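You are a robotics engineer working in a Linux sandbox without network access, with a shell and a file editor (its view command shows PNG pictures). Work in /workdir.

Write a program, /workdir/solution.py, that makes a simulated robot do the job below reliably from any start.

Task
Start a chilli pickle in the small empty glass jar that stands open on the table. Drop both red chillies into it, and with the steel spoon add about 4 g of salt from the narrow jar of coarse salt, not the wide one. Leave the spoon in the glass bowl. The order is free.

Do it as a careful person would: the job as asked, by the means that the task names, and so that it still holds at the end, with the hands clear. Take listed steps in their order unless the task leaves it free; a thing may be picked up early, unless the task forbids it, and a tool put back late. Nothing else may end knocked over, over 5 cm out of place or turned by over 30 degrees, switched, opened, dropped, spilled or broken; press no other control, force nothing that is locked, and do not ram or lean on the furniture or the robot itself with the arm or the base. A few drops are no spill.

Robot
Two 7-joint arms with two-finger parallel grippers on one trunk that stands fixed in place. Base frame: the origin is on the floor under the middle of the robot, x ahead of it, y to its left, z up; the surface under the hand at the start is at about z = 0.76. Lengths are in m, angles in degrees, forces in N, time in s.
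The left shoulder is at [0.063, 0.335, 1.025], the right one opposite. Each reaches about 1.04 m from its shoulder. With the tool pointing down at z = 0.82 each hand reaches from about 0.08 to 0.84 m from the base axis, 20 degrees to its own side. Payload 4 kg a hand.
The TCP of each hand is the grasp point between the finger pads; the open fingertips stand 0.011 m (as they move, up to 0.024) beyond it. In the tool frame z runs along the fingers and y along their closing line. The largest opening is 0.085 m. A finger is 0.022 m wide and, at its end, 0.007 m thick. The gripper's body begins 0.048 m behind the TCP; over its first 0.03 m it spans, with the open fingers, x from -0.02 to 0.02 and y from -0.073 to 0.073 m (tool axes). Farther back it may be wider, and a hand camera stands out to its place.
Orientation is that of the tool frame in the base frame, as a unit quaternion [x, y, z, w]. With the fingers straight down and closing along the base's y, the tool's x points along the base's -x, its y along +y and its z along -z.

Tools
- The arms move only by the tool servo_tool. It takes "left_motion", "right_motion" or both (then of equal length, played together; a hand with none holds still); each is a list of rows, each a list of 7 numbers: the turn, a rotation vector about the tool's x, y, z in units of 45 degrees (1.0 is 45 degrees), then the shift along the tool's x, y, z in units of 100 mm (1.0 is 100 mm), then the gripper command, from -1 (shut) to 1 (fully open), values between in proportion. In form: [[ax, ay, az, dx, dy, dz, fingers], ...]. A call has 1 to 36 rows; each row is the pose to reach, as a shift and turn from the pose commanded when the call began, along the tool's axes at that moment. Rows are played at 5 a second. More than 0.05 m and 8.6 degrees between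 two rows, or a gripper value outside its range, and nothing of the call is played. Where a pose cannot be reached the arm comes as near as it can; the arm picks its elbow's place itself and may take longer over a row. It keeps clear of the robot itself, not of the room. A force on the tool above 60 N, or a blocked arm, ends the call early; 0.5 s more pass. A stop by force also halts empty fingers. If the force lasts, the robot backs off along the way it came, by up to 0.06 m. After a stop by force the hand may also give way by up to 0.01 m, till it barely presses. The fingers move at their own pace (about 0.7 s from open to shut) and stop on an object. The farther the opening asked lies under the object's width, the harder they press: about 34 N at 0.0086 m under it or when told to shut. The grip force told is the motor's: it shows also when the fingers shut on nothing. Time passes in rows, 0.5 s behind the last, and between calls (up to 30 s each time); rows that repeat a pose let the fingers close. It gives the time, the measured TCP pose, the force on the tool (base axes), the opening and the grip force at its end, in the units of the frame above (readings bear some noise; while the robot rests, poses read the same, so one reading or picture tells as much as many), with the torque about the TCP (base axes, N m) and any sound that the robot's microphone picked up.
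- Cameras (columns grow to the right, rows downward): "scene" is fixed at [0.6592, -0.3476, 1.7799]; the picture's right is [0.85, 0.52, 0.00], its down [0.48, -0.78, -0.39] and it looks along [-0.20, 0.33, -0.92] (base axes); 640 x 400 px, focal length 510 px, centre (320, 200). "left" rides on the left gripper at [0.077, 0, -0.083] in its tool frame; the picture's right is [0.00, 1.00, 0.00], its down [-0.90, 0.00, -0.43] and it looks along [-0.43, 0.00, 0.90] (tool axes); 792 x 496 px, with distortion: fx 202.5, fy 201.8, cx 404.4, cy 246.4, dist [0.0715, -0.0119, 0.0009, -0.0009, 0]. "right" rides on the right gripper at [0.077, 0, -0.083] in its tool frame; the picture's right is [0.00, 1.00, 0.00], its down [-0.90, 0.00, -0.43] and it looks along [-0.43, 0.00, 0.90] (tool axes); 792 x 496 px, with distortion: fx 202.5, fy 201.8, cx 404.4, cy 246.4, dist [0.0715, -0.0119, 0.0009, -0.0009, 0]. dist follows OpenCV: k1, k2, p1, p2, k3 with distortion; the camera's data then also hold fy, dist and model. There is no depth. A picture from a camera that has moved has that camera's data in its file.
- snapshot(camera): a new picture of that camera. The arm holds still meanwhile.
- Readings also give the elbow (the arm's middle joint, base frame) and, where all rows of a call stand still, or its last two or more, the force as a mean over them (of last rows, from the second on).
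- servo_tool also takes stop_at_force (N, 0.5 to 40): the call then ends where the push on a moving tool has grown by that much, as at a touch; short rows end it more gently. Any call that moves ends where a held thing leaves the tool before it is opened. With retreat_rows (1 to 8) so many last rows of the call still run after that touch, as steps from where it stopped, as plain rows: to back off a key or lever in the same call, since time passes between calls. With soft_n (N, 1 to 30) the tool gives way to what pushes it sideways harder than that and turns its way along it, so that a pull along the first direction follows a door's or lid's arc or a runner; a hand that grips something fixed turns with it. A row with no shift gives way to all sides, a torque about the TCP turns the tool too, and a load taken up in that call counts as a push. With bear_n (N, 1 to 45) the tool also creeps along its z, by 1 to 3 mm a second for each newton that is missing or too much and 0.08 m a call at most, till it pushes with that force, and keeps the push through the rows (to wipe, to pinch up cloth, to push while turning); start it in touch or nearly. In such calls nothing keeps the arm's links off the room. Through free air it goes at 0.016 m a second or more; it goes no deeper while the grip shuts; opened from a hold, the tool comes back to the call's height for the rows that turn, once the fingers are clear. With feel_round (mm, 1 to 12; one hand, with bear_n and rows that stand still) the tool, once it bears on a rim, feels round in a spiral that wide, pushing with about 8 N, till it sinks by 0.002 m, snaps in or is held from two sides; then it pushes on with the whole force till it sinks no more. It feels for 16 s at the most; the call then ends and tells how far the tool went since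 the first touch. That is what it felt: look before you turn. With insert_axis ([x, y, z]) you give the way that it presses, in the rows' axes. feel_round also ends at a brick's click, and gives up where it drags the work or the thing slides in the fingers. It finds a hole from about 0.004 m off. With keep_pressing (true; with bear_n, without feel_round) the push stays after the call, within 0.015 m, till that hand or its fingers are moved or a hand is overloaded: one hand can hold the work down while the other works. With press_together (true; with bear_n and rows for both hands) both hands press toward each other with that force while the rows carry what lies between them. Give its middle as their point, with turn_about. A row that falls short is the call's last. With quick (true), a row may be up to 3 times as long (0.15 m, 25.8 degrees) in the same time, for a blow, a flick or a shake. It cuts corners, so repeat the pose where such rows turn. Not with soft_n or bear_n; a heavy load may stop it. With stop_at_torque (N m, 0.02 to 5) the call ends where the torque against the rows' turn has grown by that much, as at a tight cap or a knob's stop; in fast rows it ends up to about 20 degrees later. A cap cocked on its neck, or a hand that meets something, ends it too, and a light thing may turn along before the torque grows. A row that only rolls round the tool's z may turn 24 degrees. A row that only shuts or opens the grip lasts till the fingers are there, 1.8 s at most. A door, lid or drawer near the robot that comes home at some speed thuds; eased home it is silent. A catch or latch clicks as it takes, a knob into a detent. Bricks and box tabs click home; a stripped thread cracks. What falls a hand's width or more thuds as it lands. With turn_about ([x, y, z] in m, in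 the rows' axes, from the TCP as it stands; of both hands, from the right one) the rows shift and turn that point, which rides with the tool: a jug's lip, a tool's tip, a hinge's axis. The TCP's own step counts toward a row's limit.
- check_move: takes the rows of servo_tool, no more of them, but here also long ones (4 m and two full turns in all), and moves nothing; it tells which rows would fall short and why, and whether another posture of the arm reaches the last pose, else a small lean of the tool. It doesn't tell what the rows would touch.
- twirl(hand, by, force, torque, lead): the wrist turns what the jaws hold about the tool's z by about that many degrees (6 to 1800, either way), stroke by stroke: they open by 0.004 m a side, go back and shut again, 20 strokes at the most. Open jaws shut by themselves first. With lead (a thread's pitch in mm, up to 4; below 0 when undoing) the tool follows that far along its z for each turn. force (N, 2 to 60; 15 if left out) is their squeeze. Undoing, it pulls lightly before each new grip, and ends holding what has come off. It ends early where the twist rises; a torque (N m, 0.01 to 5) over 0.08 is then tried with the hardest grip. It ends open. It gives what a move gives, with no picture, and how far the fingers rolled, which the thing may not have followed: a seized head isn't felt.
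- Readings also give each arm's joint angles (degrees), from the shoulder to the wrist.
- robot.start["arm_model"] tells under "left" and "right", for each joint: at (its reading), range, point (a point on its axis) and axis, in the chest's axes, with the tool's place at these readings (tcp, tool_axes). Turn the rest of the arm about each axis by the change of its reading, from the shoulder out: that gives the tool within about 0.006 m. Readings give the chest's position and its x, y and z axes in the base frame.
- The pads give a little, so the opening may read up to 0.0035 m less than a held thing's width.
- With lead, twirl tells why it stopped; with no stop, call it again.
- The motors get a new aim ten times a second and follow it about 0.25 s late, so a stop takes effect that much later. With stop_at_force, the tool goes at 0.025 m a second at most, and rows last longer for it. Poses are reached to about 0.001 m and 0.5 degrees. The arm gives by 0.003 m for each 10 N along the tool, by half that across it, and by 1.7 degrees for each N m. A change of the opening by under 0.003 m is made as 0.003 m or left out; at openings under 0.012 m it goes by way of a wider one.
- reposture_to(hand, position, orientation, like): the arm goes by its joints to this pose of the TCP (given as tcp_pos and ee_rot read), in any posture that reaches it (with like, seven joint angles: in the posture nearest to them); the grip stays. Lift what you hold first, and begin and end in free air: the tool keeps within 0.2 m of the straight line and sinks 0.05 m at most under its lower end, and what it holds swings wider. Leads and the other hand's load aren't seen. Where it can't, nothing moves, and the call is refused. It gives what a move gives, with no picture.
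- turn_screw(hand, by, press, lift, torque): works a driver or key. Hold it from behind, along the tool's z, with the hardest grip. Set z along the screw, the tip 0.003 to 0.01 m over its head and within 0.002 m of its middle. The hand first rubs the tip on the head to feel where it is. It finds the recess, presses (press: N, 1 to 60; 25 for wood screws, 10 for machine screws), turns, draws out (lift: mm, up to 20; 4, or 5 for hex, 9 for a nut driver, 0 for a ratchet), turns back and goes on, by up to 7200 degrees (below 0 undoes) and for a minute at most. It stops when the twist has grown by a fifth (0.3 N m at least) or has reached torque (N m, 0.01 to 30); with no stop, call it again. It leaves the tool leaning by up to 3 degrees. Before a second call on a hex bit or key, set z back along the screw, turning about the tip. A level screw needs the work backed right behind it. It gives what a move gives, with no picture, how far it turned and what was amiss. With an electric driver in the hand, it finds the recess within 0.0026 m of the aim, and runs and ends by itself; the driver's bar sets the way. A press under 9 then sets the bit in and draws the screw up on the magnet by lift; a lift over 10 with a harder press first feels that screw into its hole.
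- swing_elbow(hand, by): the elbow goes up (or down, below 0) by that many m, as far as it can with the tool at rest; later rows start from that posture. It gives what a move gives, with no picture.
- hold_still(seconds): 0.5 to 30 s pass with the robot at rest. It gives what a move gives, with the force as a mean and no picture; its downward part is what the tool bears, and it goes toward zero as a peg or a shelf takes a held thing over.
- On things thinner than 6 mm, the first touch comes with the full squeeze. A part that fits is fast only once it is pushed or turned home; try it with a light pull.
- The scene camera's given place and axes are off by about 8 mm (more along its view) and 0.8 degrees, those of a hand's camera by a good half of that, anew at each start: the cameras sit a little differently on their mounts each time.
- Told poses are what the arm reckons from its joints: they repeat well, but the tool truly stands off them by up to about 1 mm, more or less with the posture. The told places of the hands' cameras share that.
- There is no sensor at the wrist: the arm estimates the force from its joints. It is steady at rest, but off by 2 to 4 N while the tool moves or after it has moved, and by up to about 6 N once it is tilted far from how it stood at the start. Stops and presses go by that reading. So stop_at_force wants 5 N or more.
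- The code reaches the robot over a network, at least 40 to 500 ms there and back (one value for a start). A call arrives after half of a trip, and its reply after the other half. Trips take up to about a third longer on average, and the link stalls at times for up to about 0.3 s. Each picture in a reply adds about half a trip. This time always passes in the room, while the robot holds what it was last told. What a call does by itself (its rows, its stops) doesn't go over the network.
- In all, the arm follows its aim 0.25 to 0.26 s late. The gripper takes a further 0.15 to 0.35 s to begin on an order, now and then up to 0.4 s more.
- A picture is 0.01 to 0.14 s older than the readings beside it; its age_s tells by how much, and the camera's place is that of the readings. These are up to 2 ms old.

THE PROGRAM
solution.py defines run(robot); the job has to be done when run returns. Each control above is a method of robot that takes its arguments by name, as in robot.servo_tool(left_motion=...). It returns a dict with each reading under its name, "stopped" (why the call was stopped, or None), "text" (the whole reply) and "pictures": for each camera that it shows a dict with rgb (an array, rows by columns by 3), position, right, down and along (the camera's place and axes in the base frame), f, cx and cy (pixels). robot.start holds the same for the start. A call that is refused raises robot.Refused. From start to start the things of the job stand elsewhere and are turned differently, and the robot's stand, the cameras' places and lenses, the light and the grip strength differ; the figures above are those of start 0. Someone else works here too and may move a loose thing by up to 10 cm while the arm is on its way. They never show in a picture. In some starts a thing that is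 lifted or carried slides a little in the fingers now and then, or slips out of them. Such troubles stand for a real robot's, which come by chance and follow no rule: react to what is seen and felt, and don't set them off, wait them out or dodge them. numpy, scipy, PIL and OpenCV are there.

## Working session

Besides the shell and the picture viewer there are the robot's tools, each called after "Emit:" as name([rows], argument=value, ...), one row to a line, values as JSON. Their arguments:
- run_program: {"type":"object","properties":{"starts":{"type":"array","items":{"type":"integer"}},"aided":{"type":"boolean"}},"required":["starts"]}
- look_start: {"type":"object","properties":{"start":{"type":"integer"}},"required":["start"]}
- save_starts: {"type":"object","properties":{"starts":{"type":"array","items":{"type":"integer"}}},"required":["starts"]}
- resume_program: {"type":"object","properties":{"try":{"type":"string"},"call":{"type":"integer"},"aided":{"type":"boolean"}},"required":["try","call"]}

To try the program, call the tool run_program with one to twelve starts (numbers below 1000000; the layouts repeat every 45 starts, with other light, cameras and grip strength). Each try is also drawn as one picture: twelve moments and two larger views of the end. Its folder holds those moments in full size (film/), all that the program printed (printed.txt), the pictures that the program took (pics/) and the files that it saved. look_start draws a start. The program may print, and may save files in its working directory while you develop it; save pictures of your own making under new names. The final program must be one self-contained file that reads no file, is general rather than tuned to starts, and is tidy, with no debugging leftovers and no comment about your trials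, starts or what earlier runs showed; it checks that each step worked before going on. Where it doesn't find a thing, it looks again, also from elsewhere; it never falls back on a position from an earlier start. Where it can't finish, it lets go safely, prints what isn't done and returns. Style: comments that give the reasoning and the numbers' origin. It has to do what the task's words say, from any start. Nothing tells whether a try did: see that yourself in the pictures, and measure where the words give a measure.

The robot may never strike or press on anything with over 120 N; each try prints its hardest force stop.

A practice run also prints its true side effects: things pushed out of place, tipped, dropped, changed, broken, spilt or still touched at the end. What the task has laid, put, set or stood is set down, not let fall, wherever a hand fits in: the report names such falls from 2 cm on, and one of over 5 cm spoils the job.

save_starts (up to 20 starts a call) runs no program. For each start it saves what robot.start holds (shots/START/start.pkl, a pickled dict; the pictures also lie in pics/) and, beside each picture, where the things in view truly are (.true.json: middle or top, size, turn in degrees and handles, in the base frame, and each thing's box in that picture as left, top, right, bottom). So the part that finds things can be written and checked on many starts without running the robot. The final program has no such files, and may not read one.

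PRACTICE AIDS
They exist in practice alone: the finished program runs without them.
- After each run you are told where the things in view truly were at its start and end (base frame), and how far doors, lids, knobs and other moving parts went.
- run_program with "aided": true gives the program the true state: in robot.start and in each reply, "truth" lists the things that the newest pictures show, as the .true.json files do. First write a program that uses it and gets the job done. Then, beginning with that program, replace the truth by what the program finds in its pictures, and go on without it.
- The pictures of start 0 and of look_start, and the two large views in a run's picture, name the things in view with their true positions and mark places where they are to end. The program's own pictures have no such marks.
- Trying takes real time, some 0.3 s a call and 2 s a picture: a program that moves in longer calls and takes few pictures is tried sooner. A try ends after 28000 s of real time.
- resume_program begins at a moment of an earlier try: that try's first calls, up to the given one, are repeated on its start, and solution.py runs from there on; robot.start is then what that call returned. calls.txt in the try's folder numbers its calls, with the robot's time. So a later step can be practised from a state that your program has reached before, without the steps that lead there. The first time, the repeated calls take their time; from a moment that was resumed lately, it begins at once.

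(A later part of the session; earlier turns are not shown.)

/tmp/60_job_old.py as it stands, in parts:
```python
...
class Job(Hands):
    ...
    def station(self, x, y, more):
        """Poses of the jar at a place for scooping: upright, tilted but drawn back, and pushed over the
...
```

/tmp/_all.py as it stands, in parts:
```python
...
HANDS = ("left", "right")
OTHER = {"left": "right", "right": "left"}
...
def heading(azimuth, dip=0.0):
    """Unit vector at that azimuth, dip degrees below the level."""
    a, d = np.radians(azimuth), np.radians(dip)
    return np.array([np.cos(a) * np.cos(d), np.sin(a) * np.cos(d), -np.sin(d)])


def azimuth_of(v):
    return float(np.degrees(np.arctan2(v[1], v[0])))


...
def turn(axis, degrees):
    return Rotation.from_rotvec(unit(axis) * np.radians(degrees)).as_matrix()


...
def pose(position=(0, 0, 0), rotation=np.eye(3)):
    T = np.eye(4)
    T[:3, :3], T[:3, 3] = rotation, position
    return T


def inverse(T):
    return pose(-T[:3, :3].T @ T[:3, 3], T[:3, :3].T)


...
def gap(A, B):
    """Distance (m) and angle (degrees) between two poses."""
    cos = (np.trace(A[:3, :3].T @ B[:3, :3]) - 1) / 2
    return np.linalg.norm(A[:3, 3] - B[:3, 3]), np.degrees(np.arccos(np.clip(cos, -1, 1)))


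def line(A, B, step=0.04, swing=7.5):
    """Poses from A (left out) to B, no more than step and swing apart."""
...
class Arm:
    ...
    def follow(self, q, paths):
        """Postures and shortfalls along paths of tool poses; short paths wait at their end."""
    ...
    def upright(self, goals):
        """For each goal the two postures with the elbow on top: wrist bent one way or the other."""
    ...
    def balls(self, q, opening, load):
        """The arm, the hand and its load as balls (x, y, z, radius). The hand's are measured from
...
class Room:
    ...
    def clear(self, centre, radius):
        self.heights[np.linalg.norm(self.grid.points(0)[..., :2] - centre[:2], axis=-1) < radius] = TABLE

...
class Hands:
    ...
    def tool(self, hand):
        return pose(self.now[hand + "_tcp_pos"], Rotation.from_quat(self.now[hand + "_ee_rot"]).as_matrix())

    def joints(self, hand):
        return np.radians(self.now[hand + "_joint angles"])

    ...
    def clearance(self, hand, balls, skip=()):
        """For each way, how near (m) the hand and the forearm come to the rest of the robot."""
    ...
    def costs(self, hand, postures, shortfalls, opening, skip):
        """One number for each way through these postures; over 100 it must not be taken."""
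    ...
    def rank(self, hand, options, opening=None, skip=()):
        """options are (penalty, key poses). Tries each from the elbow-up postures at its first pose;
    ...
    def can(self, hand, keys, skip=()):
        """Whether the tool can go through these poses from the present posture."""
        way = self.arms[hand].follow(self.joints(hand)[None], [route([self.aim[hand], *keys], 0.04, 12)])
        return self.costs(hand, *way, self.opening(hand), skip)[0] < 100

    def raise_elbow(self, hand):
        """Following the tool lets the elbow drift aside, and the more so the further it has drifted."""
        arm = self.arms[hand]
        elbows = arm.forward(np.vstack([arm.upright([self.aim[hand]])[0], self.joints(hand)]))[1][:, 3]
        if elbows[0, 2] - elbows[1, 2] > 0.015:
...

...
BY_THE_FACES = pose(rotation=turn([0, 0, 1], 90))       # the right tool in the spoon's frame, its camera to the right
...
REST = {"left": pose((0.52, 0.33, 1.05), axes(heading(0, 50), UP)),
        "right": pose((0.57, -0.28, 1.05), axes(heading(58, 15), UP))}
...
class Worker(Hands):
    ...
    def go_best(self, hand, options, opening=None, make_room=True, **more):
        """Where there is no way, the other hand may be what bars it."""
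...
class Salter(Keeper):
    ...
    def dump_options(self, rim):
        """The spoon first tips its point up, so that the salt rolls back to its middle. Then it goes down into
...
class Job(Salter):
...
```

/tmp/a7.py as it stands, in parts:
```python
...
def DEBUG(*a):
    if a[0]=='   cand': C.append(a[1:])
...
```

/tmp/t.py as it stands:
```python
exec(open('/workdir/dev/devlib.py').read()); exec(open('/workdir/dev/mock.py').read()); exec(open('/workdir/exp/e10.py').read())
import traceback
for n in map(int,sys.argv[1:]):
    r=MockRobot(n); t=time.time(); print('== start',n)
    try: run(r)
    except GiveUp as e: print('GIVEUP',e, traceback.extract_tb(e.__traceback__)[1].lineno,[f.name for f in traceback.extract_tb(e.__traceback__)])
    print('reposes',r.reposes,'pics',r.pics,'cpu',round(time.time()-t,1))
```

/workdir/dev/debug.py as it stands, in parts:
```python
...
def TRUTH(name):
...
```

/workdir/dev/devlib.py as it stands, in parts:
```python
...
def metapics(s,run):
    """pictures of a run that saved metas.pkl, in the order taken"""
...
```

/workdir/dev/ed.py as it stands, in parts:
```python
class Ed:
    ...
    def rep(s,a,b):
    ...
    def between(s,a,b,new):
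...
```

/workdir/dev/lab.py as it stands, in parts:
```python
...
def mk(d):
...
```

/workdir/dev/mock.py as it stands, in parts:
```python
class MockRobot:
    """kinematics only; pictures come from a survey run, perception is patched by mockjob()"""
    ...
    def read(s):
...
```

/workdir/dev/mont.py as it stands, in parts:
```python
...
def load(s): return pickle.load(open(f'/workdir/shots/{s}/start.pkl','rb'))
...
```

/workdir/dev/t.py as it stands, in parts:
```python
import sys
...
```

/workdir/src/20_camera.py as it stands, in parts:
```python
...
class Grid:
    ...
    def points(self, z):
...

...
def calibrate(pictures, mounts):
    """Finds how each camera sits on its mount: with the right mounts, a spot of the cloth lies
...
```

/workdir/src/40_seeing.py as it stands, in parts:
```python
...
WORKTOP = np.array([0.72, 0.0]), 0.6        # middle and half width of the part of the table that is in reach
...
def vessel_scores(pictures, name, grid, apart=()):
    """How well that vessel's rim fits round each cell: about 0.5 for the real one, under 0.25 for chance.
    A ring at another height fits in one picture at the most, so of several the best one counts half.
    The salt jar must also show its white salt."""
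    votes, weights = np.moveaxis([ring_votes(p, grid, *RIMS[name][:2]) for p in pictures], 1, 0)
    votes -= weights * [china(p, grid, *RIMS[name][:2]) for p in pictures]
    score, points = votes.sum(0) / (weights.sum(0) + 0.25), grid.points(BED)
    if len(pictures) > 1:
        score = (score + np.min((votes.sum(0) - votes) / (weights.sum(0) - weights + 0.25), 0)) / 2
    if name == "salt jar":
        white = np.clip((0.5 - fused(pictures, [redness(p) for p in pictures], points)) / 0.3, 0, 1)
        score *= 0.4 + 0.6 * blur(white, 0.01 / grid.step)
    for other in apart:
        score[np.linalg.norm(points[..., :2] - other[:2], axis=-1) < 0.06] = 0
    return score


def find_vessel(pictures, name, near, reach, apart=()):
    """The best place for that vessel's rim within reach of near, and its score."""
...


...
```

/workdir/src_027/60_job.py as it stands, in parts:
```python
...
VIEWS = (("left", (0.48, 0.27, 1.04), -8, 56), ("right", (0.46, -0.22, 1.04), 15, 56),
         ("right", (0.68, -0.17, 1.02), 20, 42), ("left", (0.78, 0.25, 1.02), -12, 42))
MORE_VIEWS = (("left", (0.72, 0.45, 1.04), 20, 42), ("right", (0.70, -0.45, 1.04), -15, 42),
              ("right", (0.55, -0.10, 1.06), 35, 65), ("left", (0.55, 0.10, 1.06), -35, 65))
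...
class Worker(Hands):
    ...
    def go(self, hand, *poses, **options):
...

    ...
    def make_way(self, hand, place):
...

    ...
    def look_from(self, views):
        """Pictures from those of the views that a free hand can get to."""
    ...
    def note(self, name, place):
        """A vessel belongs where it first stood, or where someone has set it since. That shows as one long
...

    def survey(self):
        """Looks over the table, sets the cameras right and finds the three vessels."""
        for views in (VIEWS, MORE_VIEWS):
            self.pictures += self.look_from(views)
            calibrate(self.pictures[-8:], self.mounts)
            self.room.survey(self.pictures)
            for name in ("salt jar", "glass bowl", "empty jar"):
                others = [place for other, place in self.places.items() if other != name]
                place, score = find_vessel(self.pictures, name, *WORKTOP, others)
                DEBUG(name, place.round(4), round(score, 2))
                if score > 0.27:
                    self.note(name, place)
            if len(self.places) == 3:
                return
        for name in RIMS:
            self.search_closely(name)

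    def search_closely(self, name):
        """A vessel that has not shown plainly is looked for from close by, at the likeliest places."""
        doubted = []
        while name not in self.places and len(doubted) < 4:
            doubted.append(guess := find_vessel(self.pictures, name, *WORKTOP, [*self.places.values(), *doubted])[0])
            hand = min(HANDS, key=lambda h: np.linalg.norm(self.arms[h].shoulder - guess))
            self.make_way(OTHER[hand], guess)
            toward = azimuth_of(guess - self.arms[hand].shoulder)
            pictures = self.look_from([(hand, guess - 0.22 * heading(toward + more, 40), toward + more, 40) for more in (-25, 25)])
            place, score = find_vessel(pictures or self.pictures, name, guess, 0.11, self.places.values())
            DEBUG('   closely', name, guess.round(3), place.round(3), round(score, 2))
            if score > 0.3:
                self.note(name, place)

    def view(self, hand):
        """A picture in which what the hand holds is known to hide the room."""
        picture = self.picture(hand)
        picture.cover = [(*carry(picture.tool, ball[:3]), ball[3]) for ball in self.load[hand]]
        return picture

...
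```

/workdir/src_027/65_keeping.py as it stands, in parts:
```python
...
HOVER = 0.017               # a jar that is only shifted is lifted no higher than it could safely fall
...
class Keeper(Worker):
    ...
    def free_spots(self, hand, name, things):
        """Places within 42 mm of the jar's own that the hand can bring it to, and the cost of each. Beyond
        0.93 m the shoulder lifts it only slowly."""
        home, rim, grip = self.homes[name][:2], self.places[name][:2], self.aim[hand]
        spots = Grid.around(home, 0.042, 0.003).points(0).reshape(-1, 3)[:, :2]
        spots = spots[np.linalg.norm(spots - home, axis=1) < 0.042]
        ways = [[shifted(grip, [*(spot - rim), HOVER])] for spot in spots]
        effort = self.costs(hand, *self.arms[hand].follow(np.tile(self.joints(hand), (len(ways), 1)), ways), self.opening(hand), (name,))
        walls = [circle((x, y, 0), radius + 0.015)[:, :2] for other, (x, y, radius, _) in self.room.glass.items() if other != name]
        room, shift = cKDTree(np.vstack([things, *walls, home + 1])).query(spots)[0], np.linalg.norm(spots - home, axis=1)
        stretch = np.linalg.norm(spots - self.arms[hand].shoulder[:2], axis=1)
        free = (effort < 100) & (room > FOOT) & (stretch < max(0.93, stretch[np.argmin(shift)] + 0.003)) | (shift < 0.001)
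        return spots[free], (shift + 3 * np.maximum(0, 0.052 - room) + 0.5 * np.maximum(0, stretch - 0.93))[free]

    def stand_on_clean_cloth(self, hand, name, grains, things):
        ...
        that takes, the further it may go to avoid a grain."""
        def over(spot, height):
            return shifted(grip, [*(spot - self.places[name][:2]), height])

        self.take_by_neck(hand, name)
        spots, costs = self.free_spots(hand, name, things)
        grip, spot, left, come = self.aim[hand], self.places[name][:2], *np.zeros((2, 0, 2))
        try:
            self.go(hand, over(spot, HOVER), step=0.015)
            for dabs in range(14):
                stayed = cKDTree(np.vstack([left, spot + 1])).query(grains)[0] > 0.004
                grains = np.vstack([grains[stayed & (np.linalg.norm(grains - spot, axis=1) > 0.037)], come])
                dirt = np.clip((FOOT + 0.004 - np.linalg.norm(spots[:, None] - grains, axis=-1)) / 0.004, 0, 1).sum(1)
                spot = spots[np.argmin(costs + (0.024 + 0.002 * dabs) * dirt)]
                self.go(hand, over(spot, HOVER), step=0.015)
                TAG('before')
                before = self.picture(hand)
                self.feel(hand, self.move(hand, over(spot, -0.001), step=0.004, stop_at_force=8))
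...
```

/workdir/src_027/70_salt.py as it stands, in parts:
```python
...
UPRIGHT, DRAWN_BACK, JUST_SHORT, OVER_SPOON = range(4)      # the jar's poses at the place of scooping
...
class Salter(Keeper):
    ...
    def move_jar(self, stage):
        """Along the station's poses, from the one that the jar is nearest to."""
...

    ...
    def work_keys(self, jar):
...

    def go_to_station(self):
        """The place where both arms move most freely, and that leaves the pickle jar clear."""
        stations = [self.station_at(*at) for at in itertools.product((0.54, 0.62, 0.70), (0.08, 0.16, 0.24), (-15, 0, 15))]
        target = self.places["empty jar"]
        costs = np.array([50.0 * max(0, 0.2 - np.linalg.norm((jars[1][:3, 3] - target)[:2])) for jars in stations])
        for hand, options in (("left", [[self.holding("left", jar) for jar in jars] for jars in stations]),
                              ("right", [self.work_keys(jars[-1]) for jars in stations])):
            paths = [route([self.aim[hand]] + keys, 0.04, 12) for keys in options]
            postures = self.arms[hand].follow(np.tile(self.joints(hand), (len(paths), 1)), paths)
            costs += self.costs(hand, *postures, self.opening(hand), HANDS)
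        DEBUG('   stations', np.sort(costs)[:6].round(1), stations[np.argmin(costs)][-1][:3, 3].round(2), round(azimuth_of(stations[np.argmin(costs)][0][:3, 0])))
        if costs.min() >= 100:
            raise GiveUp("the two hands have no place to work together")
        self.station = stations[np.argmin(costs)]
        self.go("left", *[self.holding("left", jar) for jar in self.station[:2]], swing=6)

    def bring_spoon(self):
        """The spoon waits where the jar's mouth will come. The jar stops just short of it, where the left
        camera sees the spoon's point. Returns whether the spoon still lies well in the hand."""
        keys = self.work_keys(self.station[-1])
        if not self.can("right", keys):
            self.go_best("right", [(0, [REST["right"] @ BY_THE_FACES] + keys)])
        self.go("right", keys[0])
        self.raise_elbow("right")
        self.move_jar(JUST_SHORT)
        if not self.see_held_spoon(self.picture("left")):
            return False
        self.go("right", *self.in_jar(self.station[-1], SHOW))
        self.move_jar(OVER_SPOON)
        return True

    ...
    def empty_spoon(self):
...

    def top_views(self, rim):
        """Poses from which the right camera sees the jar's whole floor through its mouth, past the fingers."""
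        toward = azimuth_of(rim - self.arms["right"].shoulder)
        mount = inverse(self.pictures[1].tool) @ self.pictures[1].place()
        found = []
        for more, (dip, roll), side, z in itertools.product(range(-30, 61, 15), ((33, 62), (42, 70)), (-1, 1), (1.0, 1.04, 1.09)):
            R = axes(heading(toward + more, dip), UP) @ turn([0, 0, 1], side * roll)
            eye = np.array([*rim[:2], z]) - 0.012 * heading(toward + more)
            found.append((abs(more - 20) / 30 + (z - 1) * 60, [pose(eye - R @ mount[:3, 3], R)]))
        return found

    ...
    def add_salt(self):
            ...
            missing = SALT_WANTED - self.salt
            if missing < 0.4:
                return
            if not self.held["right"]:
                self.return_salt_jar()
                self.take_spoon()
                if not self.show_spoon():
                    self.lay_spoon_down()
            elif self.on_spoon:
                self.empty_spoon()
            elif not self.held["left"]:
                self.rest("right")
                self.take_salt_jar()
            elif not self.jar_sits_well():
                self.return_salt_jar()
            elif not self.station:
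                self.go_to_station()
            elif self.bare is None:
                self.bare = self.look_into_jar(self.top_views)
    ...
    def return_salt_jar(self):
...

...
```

```bash
cd /workdir; python3 - <<'E'
exec(open('/workdir/dev/ed.py').read())
e=Ed('src/40_seeing.py')
e.rep('''    for other in apart:
        score[np.linalg.norm(points[..., :2] - other[:2], axis=-1) < 0.06] = 0
    return score
''','''    for other in apart:
        score[np.linalg.norm(points[..., :2] - other[:2], axis=-1) < 0.06] = 0
    return score * (points[..., 0] > 0.25)      # nearer than that stand the robot's own round posts
''')
e.rep("about 0.5 for the real one, under 0.25 for chance.\n","about 0.5 for the real one, under 0.2 for chance.\n")
e=Ed('src/60_job.py')
e.between('    def survey(self):','    def view(self, hand):','''    def survey(self):
        """Looks over the table, sets the cameras right and finds the three vessels."""
        for views in (VIEWS, MORE_VIEWS):
            self.pictures += self.look_from(views)
            calibrate(self.pictures[-8:], self.mounts)
            self.room.survey(self.pictures)
            for name in ("glass bowl", "salt jar", "empty jar"):
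                self.search(name)
            if len(self.places) == 3:
                return

    def search(self, name):
        """Where a vessel has not shown plainly, the likeliest places are looked at from close by and from two sides."""
        doubted = []
        while name not in self.places and len(doubted) < 3:
            place, score = find_vessel(self.pictures, name, *WORKTOP, [*self.places.values(), *doubted])
            DEBUG(name, place.round(4), round(score, 2))
            if score < 0.27:
                doubted.append(place)
                hand = min(HANDS, key=lambda h: np.linalg.norm(self.arms[h].shoulder - place))
                self.make_way(OTHER[hand], place)
                toward = azimuth_of(place - self.arms[hand].shoulder)
                close = self.look_from([(hand, place - 0.22 * heading(toward + more, 40), toward + more, 40) for more in (-25, 25)])
                place, score = find_vessel(close if len(close) == 2 else close + self.pictures, name, place, 0.11, self.places.values())
                DEBUG('   closely', len(close), place.round(4), round(score, 2), TRUTH(name))
            if score >= 0.27:
                self.note(name, place)

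''')
e=Ed('src/65_keeping.py')
e.rep('''        """Places within 42 mm of the jar's own that the hand can bring it to, and the cost of each. Beyond
        0.93 m the shoulder lifts it only slowly."""''','''        """Places within 42 mm of the jar's own that the hand can bring it to, and the cost of each. Beyond
        0.93 m the shoulder lifts it only slowly, and beyond 0.96 m not at all."""''')
e.rep("+ 0.5 * np.maximum(0, stretch - 0.93))[free]","+ np.interp(stretch, (0.93, 0.95, 1.05), (0, 0.01, 0.4)))[free]")
e.rep('''            self.go(hand, over(spot, HOVER), step=0.015)
            for dabs''','''            if np.linalg.norm(spot - self.arms[hand].shoulder[:2]) < 0.96:
                self.go(hand, over(spot, HOVER), step=0.015)
            for dabs''')
e=Ed('src/70_salt.py')
e.rep('''            elif self.on_spoon:
                self.empty_spoon()
''','''            elif self.on_spoon:
                self.bring_salt()
''')
e.rep('''    def top_views(self, rim):''','''    def bring_salt(self):
        """Where the left hand bars the way to the pickle jar, it has to be freed before it can step aside."""
        try:
            self.empty_spoon()
        except GiveUp:
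            self.return_salt_jar()
            raise

    def top_views(self, rim):''')
E
grep -n "def return_salt_jar" -A8 src/70_salt.py; sed -n '/def put_salt_jar_back/,/still_there/p' src/70_salt.py
```

```text
493:    def return_salt_jar(self):
494-        if self.held["left"] == "salt jar":
495-            self.part_hands()
496-            self.rest("right")
497-            self.put_salt_jar_back()
498-            self.rise("left")
499-
500-    def return_spoon(self):
501-        if self.held["right"] == "spoon":
    def put_salt_jar_back(self):
        """To the place and the turn that it had. It is lowered till the table takes it: the last 8 mm
        by feel, or the last 90 where it may hang lower in the hand than it did."""
        def over(height):
            return self.holding("left", shifted(self.home, self.slide + height * UP))

        if self.station:
            self.move_jar(UPRIGHT)
            self.station = None
            self.go_best("left", [(0, [over(0.15)])], steady=True)
        sure = self.see_held_jar()
        self.go("left", over(0.09), step=0.025)
        if sure:
            self.go("left", over(0.025), step=0.025)
            self.see_held_jar()
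            self.go("left", over(0.006), step=0.008)
        self.move("left", over(-0.002), step=0.002 if sure else 0.004, stop_at_force=8)
        DEBUG('   set down', sure, self.now['stopped'], (self.tool('left') @ self.in_hand['left'])[:3, 3] - self.home[:3, 3], self.now['left_contact_force'])
        if np.linalg.norm(self.slide) > 0.005:
            grazing = shifted(self.tool("left"), 0.0015 * UP)
            self.move("left", grazing, shifted(grazing, -self.slide), shifted(self.tool("left"), -self.slide), step=0.012)
        place = carry(self.tool("left"), self.in_hand["left"][:3, 3])
        self.release("left", 0.085)
        self.note("salt jar", place)
        here = self.aim["left"]
        self.go("left", back(here, 0.055), shifted(back(here, 0.095), 0.065 * UP), step=0.02)
        self.still_there("salt jar", "left")
```

```bash
cd /workdir; awk '$1>548 && $1<578' runs/027_start18/moves.txt | cut -c1-190; sed -n '262,291p' runs/027_start18/log.txt | grep -v "     pic" | cut -c1-150
cat > /tmp/b.py <<'E'
exec(open('/workdir/dev/devlib.py').read()); exec(open('/workdir/dev/mock.py').read())
P=metapics(18,'027'); p=[p for p in P if abs(p.m['time']-289)<0.5][-1]
r=ROBOT=MockRobot(18); job=Job(r); DEBUG=lambda *a:None
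job.survey(); job.room.survey(P[:6])
for n,v in p.m['places'].items(): job.note(n,v)
job.room.glass.pop('salt jar')
r.q['right']=np.radians([-17, 44, -14, 107, -98, 68, 63]); r.q['left']=np.radians([4, 33, -16, 82, 37, 32, 56]); job.now=r.read()
job.now['right_gripper_width']=0.0015; job.now['left_gripper_width']=0.074
job.aim={h:job.tool(h) for h in HANDS}; job.in_hand=p.m['in_hand']; job.load=p.m['load']
opts=job.dump_options(job.places['empty jar'])
ranked=job.rank('right',opts,None,('empty jar',))
print([(round(c),i,np.degrees(q).round()) for c,i,q in ranked])
arm=job.arms['right']
for _,i,goal in ranked[:10]:
    way=line(job.aim['right'],opts[i][1][0],0.025,5)
    post,short=arm.follow(job.joints('right')[None],[way]); balls=arm.balls(post,0.0015,job.load['right'])
    print(i,short.max().round(4),job.clearance('right',balls).round(3),job.costs('right',post,short,0.0015,('empty jar',)).round(),np.degrees(post[0,-1]).round())
E
python3 /tmp/b.py
```

```text
552.6 servo_tool ['fill_spoon', 'add_salt', 'insist'] ('right', 22, [0.6229, -0.1002, 1.0312], [-22, 46, -22, 105, 86, -64, -118], 0.0015, [1.3, -1.1, -0.3]) None ["right joints allow a turn
557.7 servo_tool ['fill_spoon', 'add_salt', 'insist'] ('right', 21, [0.6222, -0.1019, 1.0311], [-22, 46, -22, 106, 85, -64, -117], 0.0015, [2.8, -1.5, 0.7]) None ["right joints allow a turn 
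560.4 servo_tool ['move_jar', 'part_hands', 'add_salt'] ('left', 8, [0.7482, 0.2125, 1.0105], [8, 33, -13, 82, 38, 34, 54], 0.0741, [0.4, -1.6, -3.2]) None ["left joints allow a turn about t
562.3 hold_still ['feel', 'go_best', 'come_to'] ('left', 0, [0.7481, 0.2121, 1.0107], [8, 33, -13, 82, 38, 34, 54], 0.0741, [0.1, -1.9, -3.4]) ('right', 0, [0.6221, -0.1015, 1.0312], [-22, 4
567.0 servo_tool ['reach', 'go_best', 'go_best'] ('right', 15, [0.8793, 0.1485, 1.0123], [22, 79, -28, 52, 9, -55, -69], 0.0015, [1.8, -1.0, -0.7]) None ["right joints allow a turn about the
569.6 servo_tool ['come_to', 'empty_spoon', 'add_salt'] ('right', 5, [0.8747, 0.1447, 1.0054], [21, 66, -26, 60, -11, -32, -57], 0.0015, [1.8, -4.1, 1.0]) None ["right joints allow a turn ab
575.8 servo_tool ['empty_spoon', 'add_salt', 'insist'] ('right', 24, [0.8741, 0.113, 0.9972], [33, 60, 14, 42, -21, 24, -10], 0.0015, [0.6, -0.7, -0.7]) None ["right joints allow a turn abou
576.9 hold_still ['empty_spoon', 'add_salt', 'insist'] ('left', 0, [0.7481, 0.212, 1.0107], [8, 33, -13, 82, 38, 34, 54], 0.0741, [1.2, -1.6, -4.7]) ('right', 0, [0.8749, 0.1135, 0.9983], [3
   camera in jar frame [-0.0408  0.0001  0.0384]
   held spoon 0.06 [ 0.0026 -0.     -0.0116 -0.1288 -0.4951] 0.5 [0.0022 0.0054 0.1564]
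   held spoon 0.075 [ 0.0025 -0.0001 -0.0133 -0.4475  0.1115] 0.43 [0.0012 0.0036 0.1547]
   LOAD False 0.09 536.7
   held spoon 0.075 [ 0.0029 -0.0001 -0.0136 -0.721  -0.0144] 0.44 [0.0008 0.0039 0.1544]
   LOAD True 0.41 541.9
   scooped 0.0633 heap 0.0626
   held spoon 0.075 [ 0.0031 -0.0002 -0.014  -0.7173 -0.0189] 0.44 [0.001  0.0038 0.154 ]
   LOAD True 0.47 547.2
   scooped 0.0645 heap 0.065
   held spoon 0.076 [ 0.0038 -0.0001 -0.0125 -1.4575  0.0089] 0.45 [-0.0005  0.0039  0.1554]
   LOAD True 1.53 552.6
   scooped 0.0669 heap 0.0643
   held spoon 0.076 [ 0.0032 -0.     -0.0119 -1.654   0.2456] 0.43 [-0.0016  0.0033  0.1561]
   LOAD False 1.07 557.7
   shed 48.210333069149094
   BARRED right the right hand has no level way to the place None
   check empty jar [0.9759 0.1611 0.878 ] [-0.0017 -0.0026  0.    ] 0.74 dip 32 [[0.978, 0.164, 0.819]]
   check empty jar [0.9756 0.1609 0.878 ] [-0.0003 -0.0002  0.    ] 0.66 dip 36 [[0.978, 0.164, 0.819]]
   LATE right 0.0037 0.2 575.8
   SALT load 1.07 spooned 3.79 total 3.79 576.9
STEP add the salt 576.9 None
[]
```

```bash
cd /workdir; cat >> /tmp/b.py <<'E'
print('skip left', [(round(c),i) for c,i,q in job.rank('right',opts,None,('empty jar','left'))])
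r.q['left']=job.arms['left'].upright([REST['left']])[0]; job.now=r.read(); job.now['right_gripper_width']=0.0015; job.aim['left']=job.tool('left'); job.load['left']=[]
ranked=job.rank('right',opts,None,('empty jar',))
print([(round(c),i) for c,i,q in ranked])
for _,i,goal in ranked[:10]:
    way=line(job.aim['right'],opts[i][1][0],0.025,5)
    post,short=arm.follow(job.joints('right')[None],[way]); balls=arm.balls(post,0.0015,job.load['right'])
    print(i,short.max().round(4),job.clearance('right',balls).round(3),job.costs('right',post,short,0.0015,('empty jar',)).round(),np.degrees(post[0,-1]).round())
E
python3 /tmp/b.py; grep -n "stations" runs/027_start18/log.txt
```

```text
[]
skip left [(8, np.int64(15)), (9, np.int64(6)), (10, np.int64(16)), (13, np.int64(7)), (14, np.int64(17)), (18, np.int64(8))]
[(8, np.int64(15)), (9, np.int64(6)), (10, np.int64(16)), (13, np.int64(7)), (14, np.int64(17)), (18, np.int64(8))]
15 0.0049 [0.241] [1006.] [  24.   78.  -22.   54. -175.   57.  108.]
6 0.0618 [0.151] [1007.] [  28.   89.  -50.   38. -175.   60.  141.]
16 0.0556 [0.228] [1006.] [  24.   70.  -18.   61. -175.   48.  109.]
7 0.1348 [0.126] [1007.] [  24.   85.  -58.   48. -175.   59.  154.]
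17 0.095 [0.217] [1006.] [  33.   63.    2.   63. -175.   32.   97.]
8 0.322 [0.12] [1006.] [  46.   66.   11.   66. -175.   40.  114.]
102:   stations [0.3 0.4 0.4 0.4 0.5 0.6] [0.68 0.03 1.03] -22
234:   stations [0.6 0.6 0.7 1.2 1.6 1.6] [0.68 0.03 1.03] -22
259:   stations [0.6 0.6 0.7 1.5 1.8 1.8] [0.68 0.03 1.03] -22
```

```bash
cd /workdir; python3 - <<'E'
exec(open('/workdir/dev/ed.py').read())
e=Ed('src/70_salt.py')
e.rep('''        """The place where both arms move most freely, and that leaves the pickle jar clear."""''','''        """The place where both arms move most freely, and that leaves the right one's way to the pickle jar clear."""''')
e.rep('''        target = self.places["empty jar"]
        costs = np.array([50.0 * max(0, 0.2 - np.linalg.norm((jars[1][:3, 3] - target)[:2])) for jars in stations])
''','''        lane = np.linspace(self.arms["right"].shoulder, self.places["empty jar"])[:, :2]
        costs = 50 * np.maximum(0, 0.2 - cKDTree(lane).query([jars[DRAWN_BACK][:2, 3] for jars in stations])[0])
''')
e.rep('''        camera sees the spoon's point. Returns whether the spoon still lies well in the hand."""
        keys = self.work_keys(self.station[-1])
        if not self.can("right", keys):
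            self.go_best("right", [(0, [REST["right"] @ BY_THE_FACES] + keys)])
''','''        camera sees the spoon's point. With salt on it the arm cannot change its posture, so that has to suit
        the way to the pickle jar, too. Returns whether the spoon still lies well in the hand."""
        keys, dumps = self.work_keys(self.station[-1]), self.dump_options(self.places["empty jar"])
        onward = [dumps[index][1][:2] for _, index, _ in self.rank("right", dumps, skip=("empty jar",))[:6]] or [[]]
        if not any(self.can("right", keys + more) for more in onward):
            options = [(0, [REST["right"] @ BY_THE_FACES] + keys + more) for more in onward]
            if self.rank("right", options) or not self.can("right", keys):
                self.go_best("right", options + [(50, [REST["right"] @ BY_THE_FACES] + keys)])
''')
E
cat > exp/slid.py <<'E'
def fit_held_spoon(p,t,g):
    return pose((0.0016,0,-0.0075),turn([0,1,0],-2.5))@inverse(BY_THE_FACES),1
_D=DEBUG
E
(Q=2 python3 dev/t.py exp/slid.py 18 25 1 4 > /tmp/m1.txt 2>&1 &  Q=2 python3 dev/t.py exp/none.py 18 25 6 9 > /tmp/m2.txt 2>&1; wait); cat /tmp/m1.txt /tmp/m2.txt | grep -v "None$"
```

```text
== start 18
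Trying again: the right hand has no level way to the place.
Trying again: the right hand has no level way to the place.
STEP add the salt 261.6 the right hand has no level way to the place
In the jar: about 4.0 g of salt and 2 red chillies.
t 502 reposes 2 pics 83 cpu 22.7
== start 25
Trying again: 1 out of reach.
Trying again: 1 out of reach.
STEP drop both red chillies in 249.7 1 out of reach
Trying again: 1 out of reach.
Trying again: 1 out of reach.
STEP drop both red chillies in 269.8 1 out of reach
Not done: drop both red chillies in (1 out of reach).
In the jar: about 4.0 g of salt and 0 red chillies.
t 283 reposes 1 pics 55 cpu 18.0
== start 1
In the jar: about 4.0 g of salt and 2 red chillies.
t 309 reposes 0 pics 65 cpu 14.7
== start 4
In the jar: about 4.0 g of salt and 2 red chillies.
t 314 reposes 1 pics 59 cpu 10.6
== start 18
In the jar: about 4.0 g of salt and 2 red chillies.
t 352 reposes 0 pics 62 cpu 17.1
== start 25
Trying again: 1 out of reach.
Trying again: 1 out of reach.
STEP drop both red chillies in 248.3 1 out of reach
Trying again: 1 out of reach.
Trying again: 1 out of reach.
STEP drop both red chillies in 268.4 1 out of reach
Not done: drop both red chillies in (1 out of reach).
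In the jar: about 4.0 g of salt and 0 red chillies.
t 281 reposes 1 pics 55 cpu 17.1
== start 6
In the jar: about 4.0 g of salt and 2 red chillies.
t 310 reposes 0 pics 59 cpu 14.6
== start 9
In the jar: about 4.0 g of salt and 2 red chillies.
t 297 reposes 0 pics 57 cpu 13.4
```

```bash
cd /workdir; V=1 python3 dev/t.py exp/slid.py 18 2>&1 | grep -n "bring_spoon\|empty_spoon\|BARRED\|MISHAP\|stations\|elbow\|look_into\|fill_spoon" | cut -c1-170 | head -60
```

```text
50:   elbow left [-0.011 -0.084  0.03 ] [  2.  54.  -0.  50. -30.  69.  81.] (np.float64(0.00037636861262636107), np.float64(0.05749012261477028)) 87.4
61:   elbow left [0.046 0.121 0.043] [ 26.  47.   0.  64.  29.  51. -63.] (np.float64(0.0003617136803142795), np.float64(0.057490122640128705)) 106.3
80:   elbow right [0.027 0.159 0.041] [ -6.  47.   6. 102. -94.  87.  59.] (np.float64(0.001067922449210867), np.float64(0.11800270240465544)) 143.5
84:   elbow left [-0.006  0.124  0.037] [ -2.  58.  -1.  70. -58. -20.  48.] (np.float64(0.0005500884291901452), np.float64(0.0574901203832286)) 155.2
91:   stations [0.4 0.5 0.5 0.7 1.  1.1] [0.69 0.18 1.03] -8
94:   BARRED right the right hand has no clear way to the place None
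95:   BARRED right the right hand has no clear way to the place None
113:   elbow right [-0.035  0.202  0.158] [  5.  52.  -4.  83. -97.  72.  46.] (np.float64(6.659775766528585e-13), np.float64(0.0)) 218.6
122:   BARRED right the right hand has no level way to the place None
123:   BARRED right the right hand has no level way to the place None
135:MISHAP the right hand has no level way to the place 255.5 None [array([0.924, 0.449, 0.96 ]), array([0.669, 0.041, 1.033])]
137:   BARRED right the right hand has no level way to the place None
139:   BARRED right the right hand has no level way to the place None
140:MISHAP the right hand has no level way to the place 260.6 None [array([0.52, 0.33, 1.05]), array([0.669, 0.041, 1.033])]
142:   BARRED right the right hand has no level way to the place None
143:MISHAP the right hand has no level way to the place 261.6 None [array([0.52, 0.33, 1.05]), array([0.669, 0.041, 1.033])]
160:   elbow right [ 0.016 -0.12   0.032] [12. 43. -0. 72.  0. 66. 15.] (np.float64(2.0000926931443265e-11), np.float64(0.0)) 288.7
186:   elbow right [-0.023  0.061  0.024] [ 20.  71.  -5.  50.  13. -26.  -7.] (np.float64(2.622519966976916e-07), np.float64(6.334056861476793e-05)) 330.4
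216:   stations [1.2 2.2 2.3 2.7 3.3 3.3] [0.62 0.1  1.03] -2
220:   elbow right [0.002 0.088 0.017] [  -1.   49.    1.   90.   91.  -85. -131.] (np.float64(5.114562628089052e-15), np.float64(0.0)) 410.5
248:   elbow right [0.026 0.138 0.028] [ -7.  46.   7. 106. -95.  87.  61.] (np.float64(1.6775141323184002e-13), np.float64(0.0)) 467.1
```

```bash
cd /workdir; python3 - <<'E'
exec(open('/workdir/dev/ed.py').read())
e=Ed('src/70_salt.py')
e.between('    def bring_spoon(self):','        self.move_jar(JUST_SHORT)','''    def spoon_to_station(self):
        """With salt on the spoon the arm cannot change its posture, so that has to suit the way on to the
        pickle jar, too. It is changed at the hand's resting place, well clear of the other hand."""
        keys, dumps = self.work_keys(self.station[-1]), self.dump_options(self.places["empty jar"])
        onward = [keys + dumps[index][1][:2] for _, index, _ in self.rank("right", dumps, skip=("empty jar",))[:6]]
        for plans in ([keys], onward):
            if not any(self.can("right", plan) for plan in plans):
                options = [(0, [REST["right"] @ BY_THE_FACES] + plan) for plan in plans]
                if plans is onward and not (options and self.rank("right", options)):
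                    return
                self.go_best("right", options)
            if gap(self.aim["right"], keys[0])[0] > 0.0005:
                self.go("right", keys[0])
                self.raise_elbow("right")

    def bring_spoon(self):
        """The spoon waits where the jar's mouth will come. The jar stops just short of it, where the left
        camera sees the spoon's point. Returns whether the spoon still lies well in the hand."""
        self.spoon_to_station()
''')
E
sed -n '/def spoon_to_station/,/return True/p' src/70_salt.py | tail -14
(Q=1 python3 dev/t.py exp/slid.py 18 25 0 1 2 3 4 5 6 7 8 9 10 11 12 13 14 15 > /tmp/m1.txt 2>&1 &  Q=1 python3 dev/t.py exp/none.py 18 17 19 20 21 22 23 24 26 27 28 29 0 1 2 3 4 5 > /tmp/m2.txt 2>&1; wait); cat /tmp/m1.txt /tmp/m2.txt | grep -v "4.0 g of salt and 2" | tr '\n' ' ' | sed 's/== /\n/g'
```

```text
            if gap(self.aim["right"], keys[0])[0] > 0.0005:
                self.go("right", keys[0])
                self.raise_elbow("right")

    def bring_spoon(self):
        """The spoon waits where the jar's mouth will come. The jar stops just short of it, where the left
        camera sees the spoon's point. Returns whether the spoon still lies well in the hand."""
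        self.spoon_to_station()
        self.move_jar(JUST_SHORT)
        if not self.see_held_spoon(self.picture("left")):
            return False
        self.go("right", *self.in_jar(self.station[-1], SHOW))
        self.move_jar(OVER_SPOON)
        return True

start 18 t 394 reposes 2 pics 62 cpu 15.0 
start 25 Trying again: 1 out of reach. Trying again: 1 out of reach. Trying again: 1 out of reach. Trying again: 1 out of reach. Not done: drop both red chillies in (1 out of reach). In the jar: about 4.0 g of salt and 0 red chillies. t 283 reposes 1 pics 55 cpu 13.4 
start 0 t 307 reposes 1 pics 57 cpu 10.3 
start 1 t 309 reposes 0 pics 65 cpu 10.8 
start 2 t 339 reposes 0 pics 71 cpu 11.0 
start 3 t 288 reposes 0 pics 57 cpu 10.9 
start 4 t 314 reposes 1 pics 59 cpu 11.8 
start 5 t 298 reposes 0 pics 59 cpu 11.8 
start 6 t 311 reposes 1 pics 59 cpu 11.5 
start 7 t 323 reposes 0 pics 65 cpu 11.7 
start 8 t 311 reposes 1 pics 57 cpu 11.6 
start 9 t 297 reposes 0 pics 57 cpu 11.2 
start 10 t 294 reposes 0 pics 57 cpu 9.5 
start 11 t 302 reposes 1 pics 57 cpu 10.1 
start 12 t 313 reposes 0 pics 59 cpu 10.9 
start 13 t 301 reposes 0 pics 57 cpu 11.0 
start 14 t 307 reposes 0 pics 57 cpu 9.9 
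start 15 t 305 reposes 0 pics 59 cpu 8.4 
start 18 t 352 reposes 0 pics 62 cpu 14.9 
start 17 t 318 reposes 1 pics 59 cpu 11.1 
start 19 t 293 reposes 0 pics 57 cpu 11.1 
start 20 t 314 reposes 0 pics 63 cpu 11.0 
start 21 t 270 reposes 0 pics 52 cpu 10.3 
start 22 t 294 reposes 0 pics 57 cpu 10.8 
start 23 t 305 reposes 0 pics 59 cpu 10.2 
start 24 t 270 reposes 0 pics 52 cpu 9.9 
start 26 t 300 reposes 0 pics 57 cpu 9.8 
start 27 t 286 reposes 0 pics 57 cpu 9.5 
start 28 t 294 reposes 0 pics 57 cpu 10.3 
start 29 t 303 reposes 0 pics 59 cpu 10.5 
start 0 t 306 reposes 1 pics 57 cpu 10.1 
start 1 t 308 reposes 0 pics 65 cpu 11.2 
start 2 t 337 reposes 0 pics 71 cpu 10.6 
start 3 t 288 reposes 0 pics 57 cpu 10.8 
start 4 t 313 reposes 1 pics 59 cpu 11.5 
start 5 t 300 reposes 0 pics 59 cpu 11.8 
```

```bash
cd /workdir; cat dev/pairs2.py; cat /tmp/s1.py; cp /tmp/s1.py dev/s1.py; python3 dev/pairs2.py 027; grep -H "counted\|SALT" runs/027_start{1,2,3,7,8}/log.txt | cut -c1-150; tail -5 dev/lab.py
```

```text
exec(open('/workdir/dev/devlib.py').read()); DEBUG=lambda *a:None
import re
out=pickle.load(open('/workdir/dev/pairs2.pkl','rb')) if os.path.exists('/workdir/dev/pairs2.pkl') else {}
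for run in sys.argv[1:]:
  for d in sorted(glob.glob(f'/workdir/runs/{run}_start*')):
    s=int(d.split('start')[-1]); bare=None
    for p in [p for p in metapics(s,run) if p.tag=='count']:
        place,score=find_vessel([p],'empty jar',p.m['places']['empty jar'],0.04)
        if np.linalg.norm((p.eye-place)[:2])>0.022 or score<0.35: continue
        if bare is None: bare,stood=p,place; continue
        k='%s:%d:%d'%(run,s,p.k); out[k]=(p.__dict__,bare.__dict__,place,stood); print(k,round(salt_by_change(p,bare,place),2),round(1000*np.linalg.norm(place-stood)),round(p.eye[2],3))
pickle.dump(out,open('/workdir/dev/pairs2.pkl','wb'))
exec(open('/workdir/dev/lab.py').read())
def flat(p,b,rim,step=0.000125,R=0.04):
    grid=Grid.around(rim,R,step); pts=grid.points(JAR_FLOOR)
    px=p.project(pts).astype(np.float32)
    return cv2.remap(p.rgb,px,None,cv2.INTER_LANCZOS4)
ims=[]
for k in sys.argv[2:]:
    p,b,pl,st=PAIRS[k]; im=flat(p,b,pl).astype(np.float32)
    g=im[...,1:].mean(2); lo,hi=np.percentile(g,20),np.percentile(g,99.7); g=np.clip((g-lo)/(hi-lo),0,1)*255
    g=np.dstack([g]*3).astype(np.uint8).copy(); cv2.putText(g,k,(5,20),0,0.6,(255,255,0),2); ims.append(g)
save(tile(ims,int(sys.argv[1])))
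027:1:37 3.44 1 1.0
027:1:48 4.02 1 0.999
027:2:41 2.95 0 0.998
027:2:54 3.36 0 0.997
027:2:62 3.73 0 0.998
027:3:30 2.46 1 0.999
027:3:37 3.62 1 0.999
027:7:39 2.38 0 1.0
027:7:46 3.03 0 1.0
027:7:53 3.67 0 0.999
027:8:30 3.61 0 1.001
027:8:38 3.85 1 1.001
027:8:62 5.25 1 1.001
runs/027_start1/log.txt:   counted 3.36 alike 1.00 (change 3.44 colour 3.23)
runs/027_start1/log.txt:   SALT load 3.27 spooned 3.27 total 3.34 207.7
runs/027_start1/log.txt:   counted 3.89 alike 1.00 (change 4.02 colour 3.71)
runs/027_start1/log.txt:   SALT load 0.41 spooned 3.68 total 3.86 262.5
runs/027_start2/log.txt:   counted 2.72 alike 1.00 (change 2.95 colour 2.38)
runs/027_start2/log.txt:   SALT load 3.69 spooned 3.69 total 2.92 234.4
runs/027_start2/log.txt:   counted 3.31 alike 1.00 (change 3.36 colour 3.23)
runs/027_start2/log.txt:   SALT load 0.85 spooned 4.54 total 3.40 306.5
runs/027_start2/log.txt:   counted 3.68 alike 1.00 (change 3.73 colour 3.61)
runs/027_start2/log.txt:   SALT load 0.57 spooned 5.11 total 3.74 347.2
runs/027_start3/log.txt:   counted 2.54 alike 1.00 (change 2.46 colour 2.66)
runs/027_start3/log.txt:   SALT load 2.83 spooned 2.83 total 2.60 150.3
runs/027_start3/log.txt:   counted 3.69 alike 1.00 (change 3.62 colour 3.80)
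runs/027_start3/log.txt:   SALT load 1.31 spooned 4.14 total 3.73 184.7
runs/027_start7/log.txt:   counted 2.60 alike 1.00 (change 2.38 colour 2.94)
runs/027_start7/log.txt:   SALT load 2.81 spooned 2.81 total 2.65 209.4
runs/027_start7/log.txt:   counted 3.11 alike 1.00 (change 3.03 colour 3.23)
runs/027_start7/log.txt:   SALT load 1.04 spooned 3.84 total 3.23 243.4
runs/027_start7/log.txt:   counted 3.61 alike 1.00 (change 3.67 colour 3.52)
runs/027_start7/log.txt:   SALT load 0.51 spooned 4.35 total 3.63 276.6
runs/027_start8/log.txt:   counted 3.46 alike 1.00 (change 3.61 colour 3.23)
runs/027_start8/log.txt:   SALT load 3.23 spooned 3.23 total 3.41 180.9
runs/027_start8/log.txt:   counted 3.33 alike 0.00 (change 3.85 colour 3.33)
runs/027_start8/log.txt:   SALT load 0.27 spooned 3.49 total 3.47 218.2
runs/027_start8/log.txt:   counted 4.90 alike 1.00 (change 5.25 colour 4.37)
runs/027_start8/log.txt:   SALT load 0.49 spooned 3.98 total 4.71 389.3
'025:20:33':(7,19),'025:21:27':(4,25),'025:23:50':(8,24),'025:28:31':(3,23),'025:28:47':(4,33),'021:28:26':(6,19),'021:28:68':(7,29),'025:4:35':(5,25),'025:5:81':(6,21),'025:29:40':(2,26)}
G={k:.32*b+.082*s for k,(b,s) in LAB.items()}
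def mk(d):
    p=Picture.__new__(Picture); p.__dict__.update(d); return p
PAIRS={k:(mk(a),mk(b),pl,st) for k,(a,b,pl,st) in pickle.load(open('/workdir/dev/pairs2.pkl','rb')).items()}
```

```bash
cd /workdir; python3 dev/s1.py 3 027:1:48 027:2:62 027:3:37 027:7:53 027:8:38 027:8:62; grep -v "     pic" runs/027_start8/log.txt | sed -n '/total 3.47/,/total 4.71/p' | cut -c1-170
```

```text
   SALT load 0.27 spooned 3.49 total 3.47 218.2
   held jar [ 0.0648  0.0005 -0.0217 20.9962] 0.67 [0.67, 0.67, 0.62, 0.57, 0.67, 0.63, 0.35]
   camera in jar frame [-0.0529  0.0005  0.0333]
   held spoon 0.062 [  0.008    0.0004   0.0018 -13.2653  -0.0214] 0.49 [-0.0305  0.0044  0.1653]
   held jar [ 0.0647  0.0006 -0.0223 21.3158] 0.57 [0.57, 0.57, 0.57, 0.47, 0.32, 0.57, 0.52]
   held jar [ 0.0644 -0.0004 -0.022  21.3275] 0.66 [0.66, 0.66, 0.66, 0.36, 0.61, 0.61, 0.32]
   LATE left 0.0031 0.4 245.1
   set down True None [ 0.00334105 -0.00899042  0.00108184] [0.0, -0.1, 2.6]
   check salt jar [0.7903 0.0445 0.8835] [-0.0042 -0.0031  0.    ] 0.77 dip 45 [[0.791, 0.045, 0.822]]
   check salt jar [0.7901 0.0441 0.8835] [-0.0002 -0.0005  0.    ] 0.76 dip 46 [[0.791, 0.044, 0.822]]
   held spoon 0.19 [  0.0053   0.0001   0.0031 -10.4302  -0.4141] 0.45 [-0.0251  0.0054  0.1683]
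   REFUSED reposture right [ -18.   38.  -10.  117. -102.   72.   68.] [ 41.  25. -15. 112. -47. -32. -46.]
   REFUSED reposture right [ -18.   38.  -10.  117. -102.   72.   68.] [ 22.  25. -18. 113.  11. -22. -85.]
   check glass bowl [0.6404 0.2112 0.8114] [0.0023 0.0026 0.    ] 0.56 dip 37 [[0.641, 0.211, 0.787]]
   check glass bowl [0.6398 0.2108 0.8114] [-0.0005 -0.0004  0.    ] 0.58 dip 40 [[0.641, 0.211, 0.787]]
   spoon [237.3594  -0.0681   0.0596   0.0003] 0.26
   elbow right [-0.039 -0.06   0.016] [-14.  33.  23. 112. -87.  88. 143.] (np.float64(0.0025553864678361285), np.float64(0.5909248944622102)) 284.0
   check glass bowl [0.6401 0.2111 0.8114] [0.0003 0.0002 0.    ] 0.75 dip 80 [[0.641, 0.211, 0.787]]
   spoon [237.4811  -0.5759   0.055   -0.0001] 0.46
   grasp left spoon 0.0129 41.5 [0.5, 0.1, -0.3] 294.8
   elbow right [-0.108  0.119  0.067] [ 42.  47.  -1. 127.   1. -63.   1.] (np.float64(0.0011588285673893438), np.float64(0.6101726543092327)) 315.0
   check glass bowl [0.6404 0.2118 0.8114] [0.0003 0.0007 0.    ] 0.55 dip 38 [[0.641, 0.211, 0.787]]
   spoon [222.8482   0.1156   0.059    0.0008] 0.27
   grasp right spoon 0.0017 35.0 [-1.4, -1.3, 0.8] 321.5
   elbow right [0.019 0.114 0.019] [ -18.   48.  -12.  101.   93.  -76. -122.] (np.float64(0.002074761602509929), np.float64(0.37133175590925493)) 330.7
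   held spoon 0.189 [ 0.0019  0.0001 -0.0134 -0.2891 -0.7136] 0.46 [0.0011 0.0062 0.1545]
   check salt jar [0.8015 0.0476 0.8835] [0.0113 0.0035 0.    ] 0.06 dip 44 [[0.833, 0.031, 0.822]]
   wider [0.8315 0.0312 0.8835] 0.65
   check salt jar [0.8321 0.0312 0.8835] [ 0.0006 -0.      0.    ] 0.68 dip 36 [[0.833, 0.031, 0.822]]
   LATE left 0.003 0.4 340.8
   check salt jar [0.8369 0.0319 0.8835] [0.0048 0.0008 0.    ] 0.48 dip 37 [[0.838, 0.032, 0.822]]
   check salt jar [0.8369 0.0318 0.8835] [ 0.     -0.0001  0.    ] 0.45 dip 36 [[0.838, 0.032, 0.822]]
   wider [0.8369 0.0318 0.8835] 0.45
   LATE left 0.0033 0.3 344.7
   grasp left salt jar 0.0739 41.6 [2.2, 1.1, 2.1] 347.9
   held jar [ 0.0698  0.0005 -0.0241 20.9235] 0.62 [0.62, 0.62, 0.51, 0.62, 0.29, 0.54, 0.54]
   camera in jar frame [-0.0524  0.0005  0.0278]
   stations [0.8 2.  2.2 2.4 2.4 2.9] [0.62 0.1  1.03] -2
   held jar [ 0.0645  0.0002 -0.0237 22.8898] 0.67 [0.66, 0.67, 0.6, 0.66, 0.43, 0.63, 0.66]
   camera in jar frame [-0.0498  0.0002  0.0346]
   held spoon 0.059 [-0.0001 -0.     -0.0092  1.4341 -0.7095] 0.49 [0.0041 0.0061 0.1587]
   held spoon 0.078 [ 0.0002 -0.0001 -0.0106  1.053  -0.3264] 0.41 [0.0033 0.0049 0.1574]
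   LOAD False 0.0 366.0
   held spoon 0.078 [ 0.0012  0.0001 -0.0106  0.6962 -0.3345] 0.39 [0.0032 0.0051 0.1574]
   LOAD True 0.49 371.4
   scooped 0.0631 heap 0.0621
   elbow right [0.014 0.11  0.017] [ -14.   62.  -12.  103.   83.  -94. -104.] (np.float64(0.001334500155374615), np.float64(0.43946330303758824)) 377.7
   check empty jar [ 0.6349 -0.0029  0.878 ] [0.0008 0.0008 0.    ] 0.49 dip 31 [[0.635, -0.004, 0.819]]
   check empty jar [ 0.635  -0.0032  0.878 ] [ 0.0001 -0.0003  0.    ] 0.51 dip 36 [[0.635, -0.004, 0.819]]
   top view [ 0.6348 -0.0037  0.878 ] 0.71 [[0.635, -0.004, 0.819]]
   counted 4.90 alike 1.00 (change 5.25 colour 4.37)
   SALT load 0.49 spooned 3.98 total 4.71 389.3
```

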